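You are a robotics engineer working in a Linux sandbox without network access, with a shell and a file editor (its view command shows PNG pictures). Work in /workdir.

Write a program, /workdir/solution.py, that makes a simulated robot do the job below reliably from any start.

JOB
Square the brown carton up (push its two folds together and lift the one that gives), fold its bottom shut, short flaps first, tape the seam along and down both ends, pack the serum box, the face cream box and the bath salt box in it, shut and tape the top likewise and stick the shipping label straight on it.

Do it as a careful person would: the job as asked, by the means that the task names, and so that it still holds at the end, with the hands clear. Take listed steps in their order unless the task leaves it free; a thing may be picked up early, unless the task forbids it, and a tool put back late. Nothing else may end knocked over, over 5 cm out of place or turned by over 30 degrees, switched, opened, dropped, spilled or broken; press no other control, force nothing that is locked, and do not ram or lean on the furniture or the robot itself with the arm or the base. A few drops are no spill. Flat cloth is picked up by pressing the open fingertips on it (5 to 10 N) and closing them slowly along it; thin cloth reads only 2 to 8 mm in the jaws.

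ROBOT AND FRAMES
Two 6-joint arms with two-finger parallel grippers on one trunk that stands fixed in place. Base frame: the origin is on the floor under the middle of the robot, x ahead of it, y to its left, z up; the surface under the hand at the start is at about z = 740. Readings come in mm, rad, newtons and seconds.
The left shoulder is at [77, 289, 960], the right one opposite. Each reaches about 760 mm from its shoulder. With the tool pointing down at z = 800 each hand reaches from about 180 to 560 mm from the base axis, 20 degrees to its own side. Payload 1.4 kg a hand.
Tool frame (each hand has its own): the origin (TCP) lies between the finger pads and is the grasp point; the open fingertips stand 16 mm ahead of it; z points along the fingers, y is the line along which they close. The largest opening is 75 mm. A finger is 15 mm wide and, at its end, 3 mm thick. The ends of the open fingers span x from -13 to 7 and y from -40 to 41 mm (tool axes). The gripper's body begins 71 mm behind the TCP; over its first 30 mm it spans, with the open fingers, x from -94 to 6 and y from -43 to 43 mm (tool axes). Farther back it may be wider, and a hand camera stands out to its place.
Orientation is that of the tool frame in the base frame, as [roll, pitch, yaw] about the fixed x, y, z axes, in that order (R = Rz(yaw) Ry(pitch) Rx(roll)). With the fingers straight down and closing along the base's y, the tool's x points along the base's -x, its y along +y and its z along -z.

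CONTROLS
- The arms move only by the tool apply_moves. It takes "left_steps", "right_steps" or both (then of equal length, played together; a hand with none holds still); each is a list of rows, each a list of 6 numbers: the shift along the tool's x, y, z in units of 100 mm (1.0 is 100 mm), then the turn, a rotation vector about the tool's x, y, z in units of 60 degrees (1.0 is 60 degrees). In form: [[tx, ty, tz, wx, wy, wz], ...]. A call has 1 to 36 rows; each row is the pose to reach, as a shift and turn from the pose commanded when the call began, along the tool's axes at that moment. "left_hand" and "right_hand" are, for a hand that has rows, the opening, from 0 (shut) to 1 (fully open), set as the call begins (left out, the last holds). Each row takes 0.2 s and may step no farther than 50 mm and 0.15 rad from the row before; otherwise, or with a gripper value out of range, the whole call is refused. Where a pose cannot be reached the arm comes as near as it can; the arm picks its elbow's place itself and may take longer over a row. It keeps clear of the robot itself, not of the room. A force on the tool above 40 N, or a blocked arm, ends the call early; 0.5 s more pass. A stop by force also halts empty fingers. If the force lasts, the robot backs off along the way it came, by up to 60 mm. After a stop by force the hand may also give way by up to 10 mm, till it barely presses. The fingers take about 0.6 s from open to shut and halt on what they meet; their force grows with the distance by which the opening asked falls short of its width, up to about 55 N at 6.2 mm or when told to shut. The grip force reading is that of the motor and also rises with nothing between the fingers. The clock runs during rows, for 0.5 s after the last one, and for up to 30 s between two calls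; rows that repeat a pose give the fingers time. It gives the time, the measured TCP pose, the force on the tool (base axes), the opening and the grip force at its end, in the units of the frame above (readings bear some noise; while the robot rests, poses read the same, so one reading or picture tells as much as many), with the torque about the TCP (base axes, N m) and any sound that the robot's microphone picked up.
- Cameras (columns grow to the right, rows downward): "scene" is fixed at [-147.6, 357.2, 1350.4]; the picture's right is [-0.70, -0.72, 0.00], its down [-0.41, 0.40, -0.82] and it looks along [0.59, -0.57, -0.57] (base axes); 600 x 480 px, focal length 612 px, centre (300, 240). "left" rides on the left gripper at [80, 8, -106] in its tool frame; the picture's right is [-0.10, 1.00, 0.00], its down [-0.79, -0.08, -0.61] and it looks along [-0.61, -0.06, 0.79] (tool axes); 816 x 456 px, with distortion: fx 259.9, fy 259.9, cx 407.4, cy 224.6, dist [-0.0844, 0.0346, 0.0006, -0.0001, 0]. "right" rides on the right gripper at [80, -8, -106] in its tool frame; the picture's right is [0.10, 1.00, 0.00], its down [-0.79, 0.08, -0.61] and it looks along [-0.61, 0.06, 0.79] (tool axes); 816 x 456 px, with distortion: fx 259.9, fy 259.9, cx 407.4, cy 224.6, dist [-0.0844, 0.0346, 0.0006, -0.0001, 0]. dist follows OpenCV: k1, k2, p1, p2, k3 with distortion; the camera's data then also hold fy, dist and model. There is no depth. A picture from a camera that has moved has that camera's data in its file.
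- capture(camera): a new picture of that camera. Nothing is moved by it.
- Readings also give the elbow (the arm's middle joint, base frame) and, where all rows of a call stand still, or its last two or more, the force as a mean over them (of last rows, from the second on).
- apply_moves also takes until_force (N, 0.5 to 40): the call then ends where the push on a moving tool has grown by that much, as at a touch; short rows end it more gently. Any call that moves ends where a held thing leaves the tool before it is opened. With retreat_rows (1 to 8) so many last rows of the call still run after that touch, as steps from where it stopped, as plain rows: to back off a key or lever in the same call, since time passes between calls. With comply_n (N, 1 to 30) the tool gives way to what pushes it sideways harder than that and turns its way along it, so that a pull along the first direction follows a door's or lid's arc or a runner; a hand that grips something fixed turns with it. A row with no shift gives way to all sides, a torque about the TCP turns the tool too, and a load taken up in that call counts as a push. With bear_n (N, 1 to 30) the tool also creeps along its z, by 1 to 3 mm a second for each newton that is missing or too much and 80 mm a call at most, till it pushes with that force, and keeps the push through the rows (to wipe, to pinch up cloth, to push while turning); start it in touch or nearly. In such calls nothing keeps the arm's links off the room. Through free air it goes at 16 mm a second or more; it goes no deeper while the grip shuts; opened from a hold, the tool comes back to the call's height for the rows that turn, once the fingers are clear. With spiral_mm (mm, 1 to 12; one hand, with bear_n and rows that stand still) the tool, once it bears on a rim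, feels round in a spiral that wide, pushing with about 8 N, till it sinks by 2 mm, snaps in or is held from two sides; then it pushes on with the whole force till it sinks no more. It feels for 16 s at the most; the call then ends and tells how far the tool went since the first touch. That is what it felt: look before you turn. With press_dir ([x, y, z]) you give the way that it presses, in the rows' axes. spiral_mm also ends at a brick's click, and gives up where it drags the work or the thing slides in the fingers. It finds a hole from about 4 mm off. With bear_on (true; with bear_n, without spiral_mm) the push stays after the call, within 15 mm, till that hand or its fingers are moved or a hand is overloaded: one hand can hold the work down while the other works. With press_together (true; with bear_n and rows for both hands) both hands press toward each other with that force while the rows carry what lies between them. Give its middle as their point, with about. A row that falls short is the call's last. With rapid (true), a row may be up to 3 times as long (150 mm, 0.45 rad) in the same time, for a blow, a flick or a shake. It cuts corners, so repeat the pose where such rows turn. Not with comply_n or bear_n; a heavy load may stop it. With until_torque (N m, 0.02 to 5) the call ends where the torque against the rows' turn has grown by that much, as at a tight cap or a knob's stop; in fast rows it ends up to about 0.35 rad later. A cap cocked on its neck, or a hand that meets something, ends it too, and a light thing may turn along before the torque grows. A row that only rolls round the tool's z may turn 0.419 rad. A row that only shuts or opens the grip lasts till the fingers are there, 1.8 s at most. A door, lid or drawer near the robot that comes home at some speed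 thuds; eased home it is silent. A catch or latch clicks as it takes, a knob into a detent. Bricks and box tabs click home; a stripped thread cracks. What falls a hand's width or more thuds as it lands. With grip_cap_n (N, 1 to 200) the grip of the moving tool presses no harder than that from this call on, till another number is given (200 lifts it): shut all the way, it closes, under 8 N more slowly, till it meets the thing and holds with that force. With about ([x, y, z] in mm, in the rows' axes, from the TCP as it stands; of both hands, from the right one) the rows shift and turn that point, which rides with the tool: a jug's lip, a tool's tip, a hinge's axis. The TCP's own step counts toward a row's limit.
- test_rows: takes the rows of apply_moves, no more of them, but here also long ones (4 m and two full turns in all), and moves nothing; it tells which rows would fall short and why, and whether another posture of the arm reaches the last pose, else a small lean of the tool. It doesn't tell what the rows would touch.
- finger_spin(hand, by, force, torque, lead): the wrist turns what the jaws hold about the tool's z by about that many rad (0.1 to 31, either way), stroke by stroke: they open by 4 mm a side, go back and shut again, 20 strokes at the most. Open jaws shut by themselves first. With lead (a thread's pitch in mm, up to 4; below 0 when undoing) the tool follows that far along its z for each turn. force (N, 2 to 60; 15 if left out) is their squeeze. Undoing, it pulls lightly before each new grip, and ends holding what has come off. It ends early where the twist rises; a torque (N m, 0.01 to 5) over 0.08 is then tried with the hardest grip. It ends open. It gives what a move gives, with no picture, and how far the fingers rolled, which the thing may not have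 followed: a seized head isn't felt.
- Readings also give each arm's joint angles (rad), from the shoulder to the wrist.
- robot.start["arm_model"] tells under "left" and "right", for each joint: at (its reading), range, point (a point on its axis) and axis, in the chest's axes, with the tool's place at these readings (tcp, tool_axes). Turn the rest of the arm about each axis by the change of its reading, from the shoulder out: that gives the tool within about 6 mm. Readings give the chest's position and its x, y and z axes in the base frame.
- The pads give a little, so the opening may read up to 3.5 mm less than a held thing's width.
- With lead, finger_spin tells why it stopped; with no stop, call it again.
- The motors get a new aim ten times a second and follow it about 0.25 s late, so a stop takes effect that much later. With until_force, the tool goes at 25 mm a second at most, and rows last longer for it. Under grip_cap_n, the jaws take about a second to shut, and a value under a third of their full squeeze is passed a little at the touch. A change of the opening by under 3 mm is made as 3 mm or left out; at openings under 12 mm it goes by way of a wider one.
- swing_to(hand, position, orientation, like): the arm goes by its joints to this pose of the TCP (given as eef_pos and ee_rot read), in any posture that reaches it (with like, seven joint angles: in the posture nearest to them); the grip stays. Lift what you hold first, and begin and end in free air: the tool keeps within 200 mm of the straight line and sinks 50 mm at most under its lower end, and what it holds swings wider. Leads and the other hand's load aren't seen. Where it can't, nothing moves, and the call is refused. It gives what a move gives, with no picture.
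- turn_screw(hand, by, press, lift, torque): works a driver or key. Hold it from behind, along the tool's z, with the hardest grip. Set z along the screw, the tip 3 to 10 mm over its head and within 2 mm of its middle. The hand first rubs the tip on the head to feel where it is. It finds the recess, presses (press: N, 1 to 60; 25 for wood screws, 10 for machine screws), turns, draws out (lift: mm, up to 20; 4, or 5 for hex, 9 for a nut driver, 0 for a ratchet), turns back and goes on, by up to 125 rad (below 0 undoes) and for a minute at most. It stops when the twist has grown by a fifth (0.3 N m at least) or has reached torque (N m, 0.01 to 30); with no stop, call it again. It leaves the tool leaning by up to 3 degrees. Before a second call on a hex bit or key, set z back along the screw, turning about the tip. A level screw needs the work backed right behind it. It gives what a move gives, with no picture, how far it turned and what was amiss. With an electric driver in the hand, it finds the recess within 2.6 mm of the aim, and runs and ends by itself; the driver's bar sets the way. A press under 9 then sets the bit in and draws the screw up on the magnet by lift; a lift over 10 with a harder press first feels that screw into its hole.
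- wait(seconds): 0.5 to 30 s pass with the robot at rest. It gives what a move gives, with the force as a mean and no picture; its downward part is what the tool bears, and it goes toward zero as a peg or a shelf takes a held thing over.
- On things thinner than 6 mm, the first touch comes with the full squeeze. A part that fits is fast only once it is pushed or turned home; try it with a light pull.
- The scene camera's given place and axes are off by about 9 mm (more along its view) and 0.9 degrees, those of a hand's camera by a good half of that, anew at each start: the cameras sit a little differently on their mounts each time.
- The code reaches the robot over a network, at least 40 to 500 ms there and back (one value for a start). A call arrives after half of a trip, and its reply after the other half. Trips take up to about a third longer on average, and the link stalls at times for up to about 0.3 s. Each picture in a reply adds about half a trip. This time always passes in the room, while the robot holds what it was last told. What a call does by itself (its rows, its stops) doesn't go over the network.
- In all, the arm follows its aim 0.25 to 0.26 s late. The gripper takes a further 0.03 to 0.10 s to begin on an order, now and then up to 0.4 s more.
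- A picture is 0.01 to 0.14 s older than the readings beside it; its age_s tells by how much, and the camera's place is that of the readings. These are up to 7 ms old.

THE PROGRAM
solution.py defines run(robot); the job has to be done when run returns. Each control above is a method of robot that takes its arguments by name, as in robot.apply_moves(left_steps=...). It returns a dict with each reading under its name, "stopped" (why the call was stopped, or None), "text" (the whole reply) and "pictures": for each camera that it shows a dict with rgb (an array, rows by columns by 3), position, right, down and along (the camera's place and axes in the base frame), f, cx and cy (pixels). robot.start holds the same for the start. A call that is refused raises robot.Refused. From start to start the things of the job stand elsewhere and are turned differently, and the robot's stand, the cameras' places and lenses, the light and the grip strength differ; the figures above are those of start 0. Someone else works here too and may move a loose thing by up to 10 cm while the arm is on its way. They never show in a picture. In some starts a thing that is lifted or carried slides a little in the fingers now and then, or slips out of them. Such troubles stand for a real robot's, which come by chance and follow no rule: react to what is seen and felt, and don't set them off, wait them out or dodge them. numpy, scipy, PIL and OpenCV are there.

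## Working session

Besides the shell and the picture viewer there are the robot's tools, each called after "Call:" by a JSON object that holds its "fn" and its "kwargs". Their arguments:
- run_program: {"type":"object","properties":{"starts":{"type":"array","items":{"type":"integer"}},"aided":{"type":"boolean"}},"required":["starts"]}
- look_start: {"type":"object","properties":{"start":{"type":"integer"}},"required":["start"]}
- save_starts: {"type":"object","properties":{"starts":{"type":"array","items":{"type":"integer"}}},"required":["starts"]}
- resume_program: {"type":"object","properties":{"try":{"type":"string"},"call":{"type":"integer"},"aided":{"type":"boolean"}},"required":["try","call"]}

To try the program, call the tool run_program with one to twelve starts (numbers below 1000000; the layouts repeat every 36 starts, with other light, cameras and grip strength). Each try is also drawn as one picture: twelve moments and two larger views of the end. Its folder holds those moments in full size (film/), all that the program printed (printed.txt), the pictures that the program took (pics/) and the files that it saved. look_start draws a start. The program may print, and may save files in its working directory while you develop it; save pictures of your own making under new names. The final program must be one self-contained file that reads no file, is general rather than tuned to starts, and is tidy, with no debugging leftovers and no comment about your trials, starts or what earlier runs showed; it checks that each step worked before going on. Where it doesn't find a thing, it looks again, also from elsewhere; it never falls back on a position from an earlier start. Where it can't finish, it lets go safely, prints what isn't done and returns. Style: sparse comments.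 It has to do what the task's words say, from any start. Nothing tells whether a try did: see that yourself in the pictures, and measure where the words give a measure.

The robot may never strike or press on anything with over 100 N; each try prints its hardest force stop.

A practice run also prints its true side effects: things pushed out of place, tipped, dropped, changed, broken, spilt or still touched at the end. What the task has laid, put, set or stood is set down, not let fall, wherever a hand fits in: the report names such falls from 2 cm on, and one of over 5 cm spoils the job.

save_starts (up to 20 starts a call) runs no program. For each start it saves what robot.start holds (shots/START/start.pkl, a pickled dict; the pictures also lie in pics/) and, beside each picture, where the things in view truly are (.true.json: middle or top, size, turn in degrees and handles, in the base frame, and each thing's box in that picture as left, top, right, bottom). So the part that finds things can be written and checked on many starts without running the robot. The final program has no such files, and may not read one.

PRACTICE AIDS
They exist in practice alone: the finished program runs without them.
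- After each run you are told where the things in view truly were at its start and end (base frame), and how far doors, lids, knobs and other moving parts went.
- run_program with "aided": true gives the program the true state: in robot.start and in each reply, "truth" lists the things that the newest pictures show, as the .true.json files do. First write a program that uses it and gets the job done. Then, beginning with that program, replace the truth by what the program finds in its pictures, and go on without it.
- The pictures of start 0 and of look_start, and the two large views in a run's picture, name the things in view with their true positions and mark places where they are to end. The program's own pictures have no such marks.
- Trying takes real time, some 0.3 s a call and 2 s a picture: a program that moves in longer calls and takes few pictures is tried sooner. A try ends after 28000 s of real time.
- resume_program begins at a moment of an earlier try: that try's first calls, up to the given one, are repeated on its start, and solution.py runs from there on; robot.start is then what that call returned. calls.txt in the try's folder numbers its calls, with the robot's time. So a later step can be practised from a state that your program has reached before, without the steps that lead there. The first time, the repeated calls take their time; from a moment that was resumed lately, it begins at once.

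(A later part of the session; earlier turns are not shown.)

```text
start 111: the program ran to its end; ended at 1047 s after 448 calls; force stops 0; side effects: none; picture: runs/100_start111/film.png
truly, at the start (base frame, mm): brown carton middle [448.0, -308.0, 742.0], turned -5.0 degrees; serum box middle [369.0, 27.0, 759.0], turned 62.0 degrees; brown carton inside top [444.0, -352.0, 818.0], turned -5.0 degrees; face cream box middle [437.0, 141.0, 760.0], turned -103.0 degrees; bath salt box middle [490.0, 12.0, 756.0], turned -32.0 degrees; shipping label middle [622.0, 46.0, 815.0], turned -113.0 degrees; brown carton left top flap middle [421.0, -220.0, 748.0], turned to 0.0 degrees (shut 90.0, open 0.0); brown carton left wall middle [413.0, -305.0, 748.0], turned to 2.0 degrees (shut 90.0, open 0.0); brown carton front top flap middle [456.0, -219.0, 742.0], turned to 0.0 degrees (shut 90.0, open 0.0); brown carton left bottom flap middle [405.0, -389.0, 748.0], turned to 0.0 degrees (shut 90.0, open 0.0); brown carton front bottom flap middle [439.0, -396.0, 742.0], turned to 0.0 degrees (shut 90.0, open 0.0); brown carton back top flap middle [605.0, -233.0, 751.0], turned to 0.0 degrees (shut 90.0, open 0.0); brown carton back wall middle [597.0, -322.0, 751.0], turned to 178.0 degrees (shut 90.0, open 0.0); brown carton back bottom flap middle [589.0, -410.0, 751.0], turned to 0.0 degrees (shut 90.0, open 0.0); brown carton right top flap middle [640.0, -241.0, 744.0], turned to -0.0 degrees (shut 90.0, open 0.0)
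truly, at the end (base frame, mm): brown carton middle [539.0, -167.0, 792.0], turned -45.0 degrees; shipping label middle [513.0, -198.0, 845.0], turned -137.0 degrees; brown carton back top flap middle [461.0, -252.0, 843.0], turned to 90.2 degrees (shut 90.0, open 0.0); brown carton back wall middle [434.0, -279.0, 792.0], turned to 92.4 degrees (shut 90.0, open 0.0); brown carton left top flap middle [436.0, -169.0, 839.0], turned to 90.0 degrees (shut 90.0, open 0.0); brown carton right top flap middle [538.0, -276.0, 839.0], turned to 90.0 degrees (shut 90.0, open 0.0); brown carton front top flap middle [512.0, -193.0, 843.0], turned to 90.3 degrees (shut 90.0, open 0.0); brown carton left wall middle [408.0, -143.0, 792.0], turned to 87.6 degrees (shut 90.0, open 0.0); brown carton right wall middle [565.0, -302.0, 792.0], turned to 87.6 degrees (shut 90.0, open 0.0); red tape gun middle [524.0, -619.0, 769.0], turned 15.0 degrees
truly, parts that move: brown carton left top flap turns from 90 (shut) to 0 (open) degrees: 0 at the start, -14.8 to 161.4 on the way, 90 at the end; brown carton left wall turns from 90 (shut) to 0 (open) degrees: 2 at the start, 2 to 135 on the way, 87.6 at the end; brown carton front top flap turns from 90 (shut) to 0 (open) degrees: 0 at the start, -23.7 to 90.3 on the way, 90.3 at the end; brown carton left bottom flap turns from 90 (shut) to 0 (open) degrees: 0 at the start, 0 to 156.8 on the way, 89.7 at the end; brown carton front bottom flap turns from 90 (shut) to 0 (open) degrees: 0 at the start, -13.1 to 90.3 on the way, 90 at the end; brown carton back top flap turns from 90 (shut) to 0 (open) degrees: 0 at the start, -13.7 to 90.3 on the way, 90.2 at the end; brown carton back wall turns from 90 (shut) to 0 (open) degrees: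 178 at the start, 45 to 178 on the way, 92.4 at the end; brown carton back bottom flap turns from 90 (shut) to 0 (open) degrees: 0 at the start, -34.7 to 90.3 on the way, 90 at the end
breaking off: stopped in row 3 (left hand): the arm was blocked (hand on something outside); the commanded pose is now the measured one
breaking off: the carton is not where the roller meets it
breaking off: stopped in row 3 (right hand): the held thing left the tool; the commanded pose is now the measured one
breaking off: stopped in row 2 (left hand): the held thing left the tool; the commanded pose is now the measured one
done

start 112: the program ran to its end; ended at 1083 s after 467 calls; force stops 0; side effects: none; picture: runs/100_start112/film.png
truly, at the start (base frame, mm): brown carton middle [407.0, -317.0, 742.0], turned -90.0 degrees; serum box middle [255.0, -20.0, 759.0], turned -150.0 degrees; brown carton inside top [362.0, -317.0, 818.0], turned -90.0 degrees; face cream box middle [351.0, 81.0, 760.0], turned -93.0 degrees; bath salt box middle [383.0, -69.0, 756.0], turned -45.0 degrees; shipping label middle [523.0, -61.0, 815.0], turned -92.0 degrees; brown carton front bottom flap middle [318.0, -317.0, 742.0], turned to 0.0 degrees (shut 90.0, open 0.0); brown carton left bottom flap middle [322.0, -282.0, 748.0], turned to 0.0 degrees (shut 90.0, open 0.0); brown carton back bottom flap middle [319.0, -467.0, 751.0], turned to 0.0 degrees (shut 90.0, open 0.0); brown carton left wall middle [407.0, -282.0, 748.0], turned to 2.0 degrees (shut 90.0, open 0.0); brown carton back wall middle [407.0, -467.0, 751.0], turned to 178.0 degrees (shut 90.0, open 0.0); brown carton front top flap middle [496.0, -317.0, 742.0], turned to 0.0 degrees (shut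 90.0, open 0.0); brown carton left top flap middle [492.0, -282.0, 748.0], turned to 0.0 degrees (shut 90.0, open 0.0); brown carton back top flap middle [496.0, -467.0, 751.0], turned to 0.0 degrees (shut 90.0, open 0.0); red tape gun middle [382.0, -635.0, 769.0], turned -27.0 degrees; face oil bottle middle [600.0, 455.0, 777.0], turned -90.0 degrees
truly, at the end (base frame, mm): brown carton middle [528.0, -219.0, 792.0], turned -50.0 degrees; serum box middle [464.0, -274.0, 803.0], turned 39.0 degrees; shipping label middle [523.0, -61.0, 815.0], turned -92.0 degrees; brown carton back top flap middle [437.0, -302.0, 867.0], turned to 51.4 degrees (shut 90.0, open 0.0); brown carton back wall middle [414.0, -321.0, 792.0], turned to 92.5 degrees (shut 90.0, open 0.0); brown carton left top flap middle [425.0, -212.0, 840.0], turned to 88.7 degrees (shut 90.0, open 0.0); brown carton right top flap middle [517.0, -328.0, 839.0], turned to 90.7 degrees (shut 90.0, open 0.0); brown carton front top flap middle [505.0, -238.0, 867.0], turned to 51.4 degrees (shut 90.0, open 0.0); brown carton left wall middle [400.0, -184.0, 792.0], turned to 87.5 degrees (shut 90.0, open 0.0); brown carton right wall middle [543.0, -356.0, 792.0], turned to 87.5 degrees (shut 90.0, open 0.0); brown carton right bottom flap middle [517.0, -328.0, 745.0], turned to 89.7 degrees (shut 90.0, open 0.0); red tape gun middle [370.0, -630.0, 769.0], turned -29.0 degrees; face oil bottle middle [600.0, 455.0, 777.0], turned -90.0 degrees; wrapped face soap middle [595.0, 540.0, 759.0], turned -90.0 degrees; pink pyjama shorts middle [621.0, 234.0, 781.0], its own corners (two of the hem, then the upper outer ends) [[577.0, 249.0, 745.0], [585.0, 138.0, 746.0], [698.0, 134.0, 745.0], [720.0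, 263.0, 747.0]], the middle of its top edge [649.0, 168.0, 745.0], 17% lying open; washing basket middle [625.0, 214.0, 780.0], turned -90.0 degrees
truly, parts that move: brown carton front bottom flap turns from 90 (shut) to 0 (open) degrees: 0 at the start, -12.5 to 90.3 on the way, 90 at the end; brown carton left bottom flap turns from 90 (shut) to 0 (open) degrees: 0 at the start, 0 to 162.2 on the way, 89.7 at the end; brown carton back bottom flap turns from 90 (shut) to 0 (open) degrees: 0 at the start, -25.3 to 90.3 on the way, 90 at the end; brown carton left wall turns from 90 (shut) to 0 (open) degrees: 2 at the start, 2 to 135 on the way, 87.5 at the end; brown carton back wall turns from 90 (shut) to 0 (open) degrees: 178 at the start, 45 to 178 on the way, 92.5 at the end; brown carton front top flap turns from 90 (shut) to 0 (open) degrees: 0 at the start, -19.3 to 83.6 on the way, 51.4 at the end; brown carton left top flap turns from 90 (shut) to 0 (open) degrees: 0 at the start, -13.9 to 158.2 on the way, 88.7 at the end; brown carton back top flap turns from 90 (shut) to 0 (open) degrees: 0 at the start, -13.9 to 82.7 on the way, 51.4 at the end
breaking off: stopped in row 3 (left hand): the arm was blocked (hand on something outside); the commanded pose is now the measured one
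breaking off: the carton is not where the roller meets it
breaking off: stopped in row 3 (left hand): the arm was blocked (hand on something outside); the commanded pose is now the measured one
breaking off: stopped in row 3 (left hand): the arm was blocked (hand on something outside); the commanded pose is now the measured one
breaking off: stopped in row 3 (left hand): the arm was blocked (hand on something outside); the commanded pose is now the measured one
breaking off: stopped in row 3 (left hand): the arm was blocked (hand on something outside); the commanded pose is now the measured one
taping its top failed: it did not work in several tries
not done: taping its top, sticking the label on

start 113: the program ran to its end; ended at 607 s after 270 calls; force stops 0; side effects: none; picture: runs/100_start113/film.png
truly, at the start (base frame, mm): brown carton middle [415.0, -123.0, 742.0], turned -110.0 degrees; serum box middle [307.0, 283.0, 759.0], turned 91.0 degrees; brown carton inside top [373.0, -107.0, 818.0], turned -110.0 degrees; face cream box middle [404.0, 290.0, 760.0], turned -84.0 degrees; bath salt box middle [451.0, 185.0, 756.0], turned -36.0 degrees; shipping label middle [602.0, 195.0, 815.0], turned -75.0 degrees; brown carton front bottom flap middle [332.0, -92.0, 742.0], turned to 0.0 degrees (shut 90.0, open 0.0); brown carton left bottom flap middle [348.0, -60.0, 748.0], turned to 0.0 degrees (shut 90.0, open 0.0); brown carton back bottom flap middle [280.0, -233.0, 751.0], turned to 0.0 degrees (shut 90.0, open 0.0); brown carton left wall middle [427.0, -90.0, 748.0], turned to 2.0 degrees (shut 90.0, open 0.0); brown carton back wall middle [363.0, -263.0, 751.0], turned to 178.0 degrees (shut 90.0, open 0.0);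 brown carton right bottom flap middle [271.0, -267.0, 744.0], turned to -0.0 degrees (shut 90.0, open 0.0); brown carton right wall middle [351.0, -297.0, 744.0], turned to 2.0 degrees (shut 90.0, open 0.0); brown carton left top flap middle [507.0, -120.0, 748.0], turned to 0.0 degrees (shut 90.0, open 0.0); brown carton front top flap middle [499.0, -154.0, 742.0], turned to 0.0 degrees (shut 90.0, open 0.0); brown carton back top flap middle [446.0, -294.0, 751.0], turned to 0.0 degrees (shut 90.0, open 0.0)
truly, at the end (base frame, mm): brown carton middle [426.0, -288.0, 866.0], turned -51.0 degrees; serum box middle [307.0, 283.0, 759.0], turned 91.0 degrees; brown carton inside top [485.0, -239.0, 911.0], turned -51.0 degrees; face cream box middle [404.0, 290.0, 760.0], turned -84.0 degrees; bath salt box middle [451.0, 185.0, 756.0], turned -36.0 degrees; shipping label middle [602.0, 195.0, 815.0], turned -75.0 degrees; brown carton front bottom flap middle [455.0, -263.0, 917.0], turned to 90.5 degrees (shut 90.0, open 0.0); brown carton front top flap middle [425.0, -288.0, 778.0], turned to -0.9 degrees (shut 90.0, open 0.0); brown carton left bottom flap middle [438.0, -180.0, 911.0], turned to 92.6 degrees (shut 90.0, open 0.0); brown carton right bottom flap middle [531.0, -295.0, 911.0], turned to 93.8 degrees (shut 90.0, open 0.0); red tape gun middle [416.0, -465.0, 769.0], turned -8.0 degrees; brown carton back bottom flap middle [513.0, -212.0, 917.0], turned to 90.2 degrees (shut 90.0, open 0.0); brown carton left wall middle [413.0, -151.0, 866.0], turned to 91.0 degrees (shut 90.0, open 0.0); brown carton right wall middle [555.0, -324.0, 866.0], turned to 91.0 degrees (shut 90.0, open 0.0); brown carton left top flap middle [414.0, -152.0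, 782.0], turned to 1.2 degrees (shut 90.0, open 0.0); brown carton right top flap middle [555.0, -324.0, 782.0], turned to -0.0 degrees (shut 90.0, open 0.0)
truly, parts that move: brown carton front bottom flap turns from 90 (shut) to 0 (open) degrees: 0 at the start, -11.6 to 90.5 on the way, 90.5 at the end; brown carton left bottom flap turns from 90 (shut) to 0 (open) degrees: 0 at the start, 0 to 157.9 on the way, 92.6 at the end; brown carton back bottom flap turns from 90 (shut) to 0 (open) degrees: 0 at the start, -22.4 to 90.3 on the way, 90.2 at the end; brown carton left wall turns from 90 (shut) to 0 (open) degrees: 2 at the start, 2 to 135 on the way, 91 at the end; brown carton back wall turns from 90 (shut) to 0 (open) degrees: 178 at the start, 45 to 178 on the way, 89 at the end; brown carton right bottom flap turns from 90 (shut) to 0 (open) degrees: -0 at the start, -0 to 158.4 on the way, 93.8 at the end; brown carton right wall turns from 90 (shut) to 0 (open) degrees: 2 at the start, 2 to 135 on the way, 91 at the end; brown carton left top flap turns from 90 (shut) to 0 (open) degrees: 0 at the start, 0 to 4.2 on the way, 1.2 at the end
breaking off: the tape does not take
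breaking off: the tape does not take
taping its bottom failed: it did not work in several tries
not done: taping its bottom, turning it upright, packing the boxes, folding its top shut, taping its top, sticking the label on

start 114: the program ran to its end; ended at 1022 s after 409 calls; force stops 0; side effects: none; picture: runs/100_start114/film.png
truly, at the start (base frame, mm): brown carton middle [420.0, -288.0, 742.0], turned -68.0 degrees; serum box middle [251.0, -30.0, 759.0], turned -71.0 degrees; brown carton inside top [378.0, -305.0, 818.0], turned -68.0 degrees; face cream box middle [363.0, 91.0, 760.0], turned -85.0 degrees; bath salt box middle [391.0, -33.0, 756.0], turned -39.0 degrees; shipping label middle [528.0, -23.0, 815.0], turned -90.0 degrees; brown carton front bottom flap middle [337.0, -321.0, 742.0], turned to 0.0 degrees (shut 90.0, open 0.0); brown carton left bottom flap middle [328.0, -287.0, 748.0], turned to 0.0 degrees (shut 90.0, open 0.0); brown carton back bottom flap middle [393.0, -460.0, 751.0], turned to 0.0 degrees (shut 90.0, open 0.0); brown carton left wall middle [407.0, -256.0, 748.0], turned to 2.0 degrees (shut 90.0, open 0.0); brown carton back wall middle [475.0, -427.0, 751.0], turned to 178.0 degrees (shut 90.0, open 0.0); face oil bottle middle [600.0, 455.0, 777.0], turned -90.0 degrees; brown carton left top flap middle [486.0, -224.0, 748.0], turned to 0.0 degrees (shut 90.0, open 0.0); brown carton front top flap middle [502.0, -255.0, 742.0], turned to 0.0 degrees (shut 90.0, open 0.0); brown carton back top flap middle [558.0, -394.0, 751.0], turned to 0.0 degrees (shut 90.0, open 0.0); red tape gun middle [435.0, -605.0, 769.0], turned -14.0 degrees
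truly, at the end (base frame, mm): brown carton middle [525.0, -201.0, 792.0], turned -45.0 degrees; shipping label middle [503.0, -232.0, 845.0], turned -135.0 degrees; brown carton back top flap middle [448.0, -288.0, 843.0], turned to 90.2 degrees (shut 90.0, open 0.0); brown carton back wall middle [421.0, -315.0, 792.0], turned to 92.5 degrees (shut 90.0, open 0.0); brown carton left top flap middle [421.0, -205.0, 839.0], turned to 90.0 degrees (shut 90.0, open 0.0); brown carton right top flap middle [524.0, -311.0, 839.0], turned to 90.0 degrees (shut 90.0, open 0.0); brown carton front top flap middle [498.0, -228.0, 843.0], turned to 90.3 degrees (shut 90.0, open 0.0); brown carton left wall middle [393.0, -179.0, 792.0], turned to 87.5 degrees (shut 90.0, open 0.0); brown carton right wall middle [552.0, -337.0, 792.0], turned to 87.5 degrees (shut 90.0, open 0.0); red tape gun middle [428.0, -600.0, 769.0], turned -15.0 degrees; face oil bottle middle [600.0, 455.0, 777.0], turned -90.0 degrees; pink pyjama shorts middle [621.0, 234.0, 781.0], its own corners (two of the hem, then the upper outer ends) [[577.0, 249.0, 745.0], [585.0, 138.0, 746.0], [698.0, 134.0, 745.0], [720.0, 263.0, 747.0]], the middle of its top edge [649.0, 168.0, 745.0], 17% lying open; wrapped face soap middle [595.0, 540.0, 759.0], turned -90.0 degrees; washing basket middle [625.0, 214.0, 780.0], turned -90.0 degrees; balm stick middle [600.0, 620.0, 767.0], turned -90.0 degrees
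truly, parts that move: brown carton front bottom flap turns from 90 (shut) to 0 (open) degrees: 0 at the start, -14 to 90.3 on the way, 90 at the end; brown carton left bottom flap turns from 90 (shut) to 0 (open) degrees: 0 at the start, 0 to 155.3 on the way, 89.7 at the end; brown carton back bottom flap turns from 90 (shut) to 0 (open) degrees: 0 at the start, -21.2 to 90.3 on the way, 90 at the end; brown carton left wall turns from 90 (shut) to 0 (open) degrees: 2 at the start, 2 to 135 on the way, 87.5 at the end; brown carton back wall turns from 90 (shut) to 0 (open) degrees: 178 at the start, 45 to 178 on the way, 92.5 at the end; brown carton left top flap turns from 90 (shut) to 0 (open) degrees: 0 at the start, -13.1 to 159.4 on the way, 90 at the end; brown carton front top flap turns from 90 (shut) to 0 (open) degrees: 0 at the start, -17.7 to 90.3 on the way, 90.3 at the end; brown carton back top flap turns from 90 (shut) to 0 (open) degrees: 0 at the start, -12.8 to 90.3 on the way, 90.2 at the end
breaking off: stopped in row 3 (left hand): the arm was blocked (hand on something outside); the commanded pose is now the measured one
breaking off: stopped in row 2 (right hand): the held thing left the tool; the commanded pose is now the measured one
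done

start 115: the program ran to its end; ended at 1036 s after 422 calls; force stops 0; side effects: none; picture: runs/100_start115/film.png
truly, at the start (base frame, mm): brown carton middle [531.0, -246.0, 742.0], turned -71.0 degrees; serum box middle [405.0, 57.0, 759.0], turned -108.0 degrees; brown carton inside top [489.0, -260.0, 818.0], turned -71.0 degrees; face cream box middle [517.0, 180.0, 760.0], turned -109.0 degrees; bath salt box middle [492.0, 28.0, 756.0], turned 101.0 degrees; shipping label middle [646.0, 42.0, 815.0], turned -61.0 degrees; brown carton left bottom flap middle [440.0, -240.0, 748.0], turned to 0.0 degrees (shut 90.0, open 0.0); brown carton front bottom flap middle [447.0, -275.0, 742.0], turned to 0.0 degrees (shut 90.0, open 0.0); brown carton left wall middle [520.0, -212.0, 748.0], turned to 2.0 degrees (shut 90.0, open 0.0); brown carton back bottom flap middle [497.0, -416.0, 751.0], turned to 0.0 degrees (shut 90.0, open 0.0); brown carton back wall middle [581.0, -387.0, 751.0], turned to 178.0 degrees (shut 90.0, open 0.0); brown carton left top flap middle [600.0, -185.0, 748.0], turned to 0.0 degrees (shut 90.0, open 0.0); brown carton front top flap middle [615.0, -216.0, 742.0], turned to 0.0 degrees (shut 90.0, open 0.0)
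truly, at the end (base frame, mm): brown carton middle [531.0, -173.0, 792.0], turned -45.0 degrees; shipping label middle [505.0, -206.0, 845.0], turned -135.0 degrees; brown carton back top flap middle [454.0, -259.0, 843.0], turned to 90.3 degrees (shut 90.0, open 0.0); brown carton back wall middle [427.0, -286.0, 792.0], turned to 92.1 degrees (shut 90.0, open 0.0); brown carton left top flap middle [428.0, -177.0, 837.0], turned to 92.8 degrees (shut 90.0, open 0.0); brown carton right top flap middle [531.0, -282.0, 838.0], turned to 91.4 degrees (shut 90.0, open 0.0); brown carton front top flap middle [505.0, -200.0, 843.0], turned to 90.3 degrees (shut 90.0, open 0.0); brown carton left wall middle [399.0, -151.0, 792.0], turned to 87.9 degrees (shut 90.0, open 0.0); brown carton right wall middle [559.0, -308.0, 792.0], turned to 87.9 degrees (shut 90.0, open 0.0); red tape gun middle [525.0, -615.0, 769.0], turned -8.0 degrees
truly, parts that move: brown carton left bottom flap turns from 90 (shut) to 0 (open) degrees: 0 at the start, 0 to 163.5 on the way, 89.7 at the end; brown carton front bottom flap turns from 90 (shut) to 0 (open) degrees: 0 at the start, -12.5 to 90.5 on the way, 90 at the end; brown carton left wall turns from 90 (shut) to 0 (open) degrees: 2 at the start, 2 to 135 on the way, 87.9 at the end; brown carton back bottom flap turns from 90 (shut) to 0 (open) degrees: 0 at the start, -28.5 to 90.5 on the way, 90 at the end; brown carton back wall turns from 90 (shut) to 0 (open) degrees: 178 at the start, 45 to 178 on the way, 92.1 at the end; brown carton left top flap turns from 90 (shut) to 0 (open) degrees: 0 at the start, -14.4 to 163.2 on the way, 92.8 at the end; brown carton front top flap turns from 90 (shut) to 0 (open) degrees: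 0 at the start, -21.1 to 90.4 on the way, 90.3 at the end; brown carton back top flap turns from 90 (shut) to 0 (open) degrees: 0 at the start, -14.7 to 90.4 on the way, 90.3 at the end
breaking off: stopped in row 6 (left hand): the held thing left the tool; the commanded pose is now the measured one
breaking off: stopped in row 1 (right hand): the held thing left the tool; the commanded pose is now the measured one
done

start 116: the program ran to its end; ended at 931 s after 425 calls; force stops 0; side effects: none; picture: runs/100_start116/film.png
truly, at the start (base frame, mm): brown carton middle [520.0, -98.0, 742.0], turned -115.0 degrees; serum box middle [376.0, 185.0, 759.0], turned 93.0 degrees; brown carton inside top [479.0, -79.0, 818.0], turned -115.0 degrees; face cream box middle [472.0, 286.0, 760.0], turned -77.0 degrees; bath salt box middle [501.0, 121.0, 756.0], turned 26.0 degrees; shipping label middle [617.0, 182.0, 815.0], turned -105.0 degrees; brown carton back bottom flap middle [375.0, -195.0, 751.0], turned to 0.0 degrees (shut 90.0, open 0.0); brown carton front bottom flap middle [439.0, -60.0, 742.0], turned to 0.0 degrees (shut 90.0, open 0.0); brown carton left bottom flap middle [458.0, -30.0, 748.0], turned to 0.0 degrees (shut 90.0, open 0.0); brown carton right bottom flap middle [363.0, -229.0, 744.0], turned to -0.0 degrees (shut 90.0, open 0.0); brown carton back wall middle [455.0, -234.0, 751.0], turned to 178.0 degrees (shut 90.0, open 0.0); brown carton left wall middle [535.0, -67.0, 748.0], turned to 2.0 degrees (shut 90.0, open 0.0); brown carton right wall middle [440.0, -266.0, 744.0], turned to 2.0 degrees (shut 90.0, open 0.0); brown carton back top flap middle [535.0, -272.0, 751.0], turned to 0.0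 degrees (shut 90.0, open 0.0); brown carton front top flap middle [600.0, -136.0, 742.0], turned to 0.0 degrees (shut 90.0, open 0.0); brown carton left top flap middle [611.0, -103.0, 748.0], turned to 0.0 degrees (shut 90.0, open 0.0)
truly, at the end (base frame, mm): brown carton middle [537.0, -158.0, 792.0], turned -46.0 degrees; shipping label middle [508.0, -189.0, 845.0], turned -136.0 degrees; brown carton back top flap middle [457.0, -242.0, 843.0], turned to 90.3 degrees (shut 90.0, open 0.0); brown carton back wall middle [430.0, -268.0, 792.0], turned to 92.3 degrees (shut 90.0, open 0.0); brown carton left top flap middle [433.0, -158.0, 835.0], turned to 96.7 degrees (shut 90.0, open 0.0); brown carton right top flap middle [533.0, -267.0, 837.0], turned to 93.1 degrees (shut 90.0, open 0.0); brown carton front top flap middle [509.0, -184.0, 843.0], turned to 90.3 degrees (shut 90.0, open 0.0); brown carton left wall middle [406.0, -132.0, 792.0], turned to 87.7 degrees (shut 90.0, open 0.0); brown carton right wall middle [560.0, -294.0, 792.0], turned to 87.7 degrees (shut 90.0, open 0.0); red tape gun middle [548.0, -505.0, 769.0], turned 19.0 degrees
truly, parts that move: brown carton back bottom flap turns from 90 (shut) to 0 (open) degrees: 0 at the start, -12.7 to 90 on the way, 90 at the end; brown carton front bottom flap turns from 90 (shut) to 0 (open) degrees: 0 at the start, -13.8 to 90.3 on the way, 90 at the end; brown carton left bottom flap turns from 90 (shut) to 0 (open) degrees: 0 at the start, -0.4 to 160.6 on the way, 89.7 at the end; brown carton right bottom flap turns from 90 (shut) to 0 (open) degrees: -0 at the start, -0 to 163.5 on the way, 89.7 at the end; brown carton back wall turns from 90 (shut) to 0 (open) degrees: 178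 at the start, 45 to 178 on the way, 92.3 at the end; brown carton left wall turns from 90 (shut) to 0 (open) degrees: 2 at the start, 2 to 135 on the way, 87.7 at the end; brown carton right wall turns from 90 (shut) to 0 (open) degrees: 2 at the start, 2 to 135 on the way, 87.7 at the end; brown carton back top flap turns from 90 (shut) to 0 (open) degrees: 0 at the start, -12.3 to 90.4 on the way, 90.3 at the end
breaking off: stopped in row 2 (right hand): the held thing left the tool; the commanded pose is now the measured one
breaking off: the tape does not take
starting over: the gun has moved
done

start 117: the program ran to its end; ended at 1000 s after 396 calls; force stops 0; side effects: none; picture: runs/100_start117/film.png
truly, at the start (base frame, mm): serum box middle [347.0, 237.0, 759.0], turned -84.0 degrees; brown carton inside top [475.0, -135.0, 818.0], turned -79.0 degrees; face cream box middle [484.0, 285.0, 760.0], turned -66.0 degrees; bath salt box middle [449.0, 166.0, 756.0], turned 58.0 degrees; shipping label middle [617.0, 127.0, 815.0], turned -56.0 degrees; brown carton left bottom flap middle [429.0, -109.0, 748.0], turned to 0.0 degrees (shut 90.0, open 0.0); brown carton front bottom flap middle [432.0, -144.0, 742.0], turned to 0.0 degrees (shut 90.0, open 0.0); brown carton left wall middle [512.0, -92.0, 748.0], turned to 2.0 degrees (shut 90.0, open 0.0); label feeder middle [639.0, 141.0, 777.0], turned -56.0 degrees; brown carton back bottom flap middle [460.0, -291.0, 751.0], turned to 0.0 degrees (shut 90.0, open 0.0); brown carton left top flap middle [595.0, -76.0, 748.0], turned to 0.0 degrees (shut 90.0, open 0.0); brown carton back wall middle [548.0, -274.0, 751.0], turned to 178.0 degrees (shut 90.0, open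 0.0)
truly, at the end (base frame, mm): brown carton middle [551.0, -185.0, 792.0], turned -46.0 degrees; shipping label middle [527.0, -216.0, 845.0], turned -137.0 degrees; brown carton back top flap middle [467.0, -265.0, 843.0], turned to 90.3 degrees (shut 90.0, open 0.0); brown carton back wall middle [439.0, -291.0, 792.0], turned to 90.1 degrees (shut 90.0, open 0.0); brown carton left top flap middle [444.0, -185.0, 839.0], turned to 90.2 degrees (shut 90.0, open 0.0); brown carton right top flap middle [546.0, -291.0, 839.0], turned to 90.1 degrees (shut 90.0, open 0.0); brown carton front top flap middle [523.0, -212.0, 843.0], turned to 90.3 degrees (shut 90.0, open 0.0); brown carton left wall middle [418.0, -157.0, 792.0], turned to 89.9 degrees (shut 90.0, open 0.0); red tape gun middle [519.0, -487.0, 769.0], turned 16.0 degrees; brown carton right wall middle [572.0, -319.0, 792.0], turned to 89.9 degrees (shut 90.0, open 0.0)
truly, parts that move: brown carton left bottom flap turns from 90 (shut) to 0 (open) degrees: 0 at the start, 0 to 158.2 on the way, 89.7 at the end; brown carton front bottom flap turns from 90 (shut) to 0 (open) degrees: 0 at the start, -12.7 to 90.3 on the way, 90 at the end; brown carton left wall turns from 90 (shut) to 0 (open) degrees: 2 at the start, 2 to 135 on the way, 89.9 at the end; brown carton back bottom flap turns from 90 (shut) to 0 (open) degrees: 0 at the start, -20.7 to 90.3 on the way, 90 at the end; brown carton left top flap turns from 90 (shut) to 0 (open) degrees: 0 at the start, -14.6 to 160.8 on the way, 90.2 at the end; brown carton back wall turns from 90 (shut) to 0 (open) degrees: 178 at the start, 45 to 178 on the way, 90.1 at the end; brown carton back top flap turns from 90 (shut) to 0 (open)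 degrees: 0 at the start, -14.4 to 90.4 on the way, 90.3 at the end; brown carton front top flap turns from 90 (shut) to 0 (open) degrees: 0 at the start, -14.5 to 90.4 on the way, 90.3 at the end
starting over: the bath salt box has moved
done

start 118: the program ran to its end; ended at 951 s after 415 calls; force stops 0; side effects: none; picture: runs/100_start118/film.png
truly, at the start (base frame, mm): brown carton middle [453.0, -197.0, 742.0], turned -98.0 degrees; serum box middle [345.0, 73.0, 759.0], turned -90.0 degrees; brown carton inside top [408.0, -191.0, 818.0], turned -98.0 degrees; face cream box middle [453.0, 184.0, 760.0], turned -115.0 degrees; bath salt box middle [443.0, 27.0, 756.0], turned -52.0 degrees; shipping label middle [611.0, 118.0, 815.0], turned -79.0 degrees; brown carton front bottom flap middle [365.0, -184.0, 742.0], turned to 0.0 degrees (shut 90.0, open 0.0); brown carton left bottom flap middle [374.0, -150.0, 748.0], turned to 0.0 degrees (shut 90.0, open 0.0); brown carton back bottom flap middle [343.0, -333.0, 751.0], turned to 0.0 degrees (shut 90.0, open 0.0); brown carton right bottom flap middle [342.0, -368.0, 744.0], turned to -0.0 degrees (shut 90.0, open 0.0); brown carton left wall middle [458.0, -163.0, 748.0], turned to 2.0 degrees (shut 90.0, open 0.0); brown carton back wall middle [431.0, -346.0, 751.0], turned to 178.0 degrees (shut 90.0, open 0.0); brown carton front top flap middle [540.0, -210.0, 742.0], turned to 0.0 degrees (shut 90.0, open 0.0); brown carton left top flap middle [542.0, -175.0, 748.0], turned to 0.0 degrees (shut 90.0, open 0.0); brown carton back top flap middle [519.0, -359.0, 751.0], turned to 0.0 degrees (shut 90.0, open 0.0); red tape gun middle [482.0, -570.0, 769.0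], turned 8.0 degrees
truly, at the end (base frame, mm): brown carton middle [526.0, -199.0, 792.0], turned -51.0 degrees; shipping label middle [499.0, -226.0, 845.0], turned -141.0 degrees; brown carton back top flap middle [440.0, -276.0, 843.0], turned to 90.2 degrees (shut 90.0, open 0.0); brown carton back wall middle [410.0, -300.0, 792.0], turned to 92.1 degrees (shut 90.0, open 0.0); brown carton left top flap middle [422.0, -192.0, 839.0], turned to 90.0 degrees (shut 90.0, open 0.0); brown carton front top flap middle [496.0, -223.0, 843.0], turned to 90.3 degrees (shut 90.0, open 0.0); brown carton left wall middle [397.0, -163.0, 792.0], turned to 87.8 degrees (shut 90.0, open 0.0); brown carton right wall middle [539.0, -337.0, 792.0], turned to 87.9 degrees (shut 90.0, open 0.0); red tape gun middle [472.0, -566.0, 769.0], turned 11.0 degrees; pink pyjama shorts middle [671.0, 334.0, 781.0], its own corners (two of the hem, then the upper outer ends) [[627.0, 349.0, 745.0], [635.0, 238.0, 746.0], [748.0, 234.0, 745.0], [770.0, 363.0, 747.0]], the middle of its top edge [699.0, 268.0, 745.0], 17% lying open; washing basket middle [675.0, 314.0, 780.0], turned -90.0 degrees; face oil bottle middle [650.0, 555.0, 777.0], turned -90.0 degrees
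truly, parts that move: brown carton front bottom flap turns from 90 (shut) to 0 (open) degrees: 0 at the start, -15.1 to 90.3 on the way, 90 at the end; brown carton left bottom flap turns from 90 (shut) to 0 (open) degrees: 0 at the start, 0 to 161.1 on the way, 89.7 at the end; brown carton back bottom flap turns from 90 (shut) to 0 (open) degrees: 0 at the start, -15.9 to 90.2 on the way, 90 at the end; brown carton right bottom flap turns from 90 (shut) to 0 (open) degrees: -0 at the start, -0 to 163.9 on the way, 89.7 at the end; brown carton left wall turns from 90 (shut) to 0 (open) degrees: 2 at the start, 2 to 135 on the way, 87.8 at the end; brown carton back wall turns from 90 (shut) to 0 (open) degrees: 178 at the start, 45 to 178 on the way, 92.1 at the end; brown carton front top flap turns from 90 (shut) to 0 (open) degrees: 0 at the start, -21.5 to 90.3 on the way, 90.3 at the end; brown carton left top flap turns from 90 (shut) to 0 (open) degrees: 0 at the start, -14.7 to 160.6 on the way, 90 at the end
done

start 119: the program ran to its end; ended at 1134 s after 463 calls; force stops 0; side effects: none; picture: runs/100_start119/film.png
truly, at the start (base frame, mm): brown carton middle [468.0, -340.0, 742.0], turned -116.0 degrees; serum box middle [324.0, 59.0, 759.0], turned 73.0 degrees; brown carton inside top [427.0, -321.0, 818.0], turned -116.0 degrees; face cream box middle [434.0, 89.0, 760.0], turned -93.0 degrees; bath salt box middle [380.0, -77.0, 756.0], turned 102.0 degrees; shipping label middle [607.0, -38.0, 815.0], turned -77.0 degrees; brown carton left bottom flap middle [406.0, -272.0, 748.0], turned to 0.0 degrees (shut 90.0, open 0.0); brown carton front bottom flap middle [387.0, -302.0, 742.0], turned to 0.0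 degrees (shut 90.0, open 0.0); brown carton left wall middle [483.0, -308.0, 748.0], turned to 2.0 degrees (shut 90.0, open 0.0); brown carton back bottom flap middle [323.0, -437.0, 751.0], turned to 0.0 degrees (shut 90.0, open 0.0); brown carton back wall middle [403.0, -475.0, 751.0], turned to 178.0 degrees (shut 90.0, open 0.0); brown carton left top flap middle [559.0, -345.0, 748.0], turned to 0.0 degrees (shut 90.0, open 0.0); brown carton front top flap middle [548.0, -378.0, 742.0], turned to 0.0 degrees (shut 90.0, open 0.0); brown carton back top flap middle [483.0, -514.0, 751.0], turned to 0.0 degrees (shut 90.0, open 0.0); face oil bottle middle [650.0, 455.0, 777.0], turned -90.0 degrees; label feeder middle [632.0, -32.0, 777.0], turned -77.0 degrees
truly, at the end (base frame, mm): brown carton middle [544.0, -189.0, 792.0], turned -45.0 degrees; shipping label middle [517.0, -216.0, 845.0], turned -134.0 degrees; brown carton back top flap middle [467.0, -274.0, 843.0], turned to 90.2 degrees (shut 90.0, open 0.0); brown carton back wall middle [440.0, -301.0, 792.0], turned to 92.3 degrees (shut 90.0, open 0.0); brown carton left top flap middle [441.0, -192.0, 839.0], turned to 90.0 degrees (shut 90.0, open 0.0); brown carton right top flap middle [543.0, -298.0, 839.0], turned to 90.0 degrees (shut 90.0, open 0.0); brown carton left wall middle [413.0, -166.0, 792.0], turned to 87.7 degrees (shut 90.0, open 0.0); brown carton front top flap middle [517.0, -216.0, 843.0], turned to 90.3 degrees (shut 90.0, open 0.0); brown carton right wall middle [571.0, -324.0, 792.0], turned to 87.7 degrees (shut 90.0, open 0.0); face oil bottle middle [650.0, 455.0, 777.0], turned -90.0 degrees; red tape gun middle [496.0, -686.0, 769.0], turned 15.0 degrees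; wrapped face soap middle [645.0, 540.0, 759.0], turned -90.0 degrees; pink pyjama shorts middle [671.0, 234.0, 781.0], its own corners (two of the hem, then the upper outer ends) [[627.0, 249.0, 745.0], [635.0, 138.0, 746.0], [748.0, 134.0, 745.0], [770.0, 263.0, 747.0]], the middle of its top edge [699.0, 168.0, 745.0], 17% lying open
truly, parts that move: brown carton left bottom flap turns from 90 (shut) to 0 (open) degrees: 0 at the start, 0 to 162.2 on the way, 89.7 at the end; brown carton front bottom flap turns from 90 (shut) to 0 (open) degrees: 0 at the start, -12.8 to 90.3 on the way, 90 at the end; brown carton left wall turns from 90 (shut) to 0 (open) degrees: 2 at the start, 2 to 135 on the way, 87.7 at the end; brown carton back bottom flap turns from 90 (shut) to 0 (open) degrees: 0 at the start, -30.5 to 90.3 on the way, 90 at the end; brown carton back wall turns from 90 (shut) to 0 (open) degrees: 178 at the start, 45 to 178 on the way, 92.3 at the end; brown carton left top flap turns from 90 (shut) to 0 (open) degrees: 0 at the start, -15.5 to 160.9 on the way, 90 at the end; brown carton front top flap turns from 90 (shut) to 0 (open) degrees: 0 at the start, -18.4 to 90.3 on the way, 90.3 at the end; brown carton back top flap turns from 90 (shut) to 0 (open) degrees: 0 at the start, -12.2 to 90.3 on the way, 90.2 at the end
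starting over: the serum box has moved
done
```

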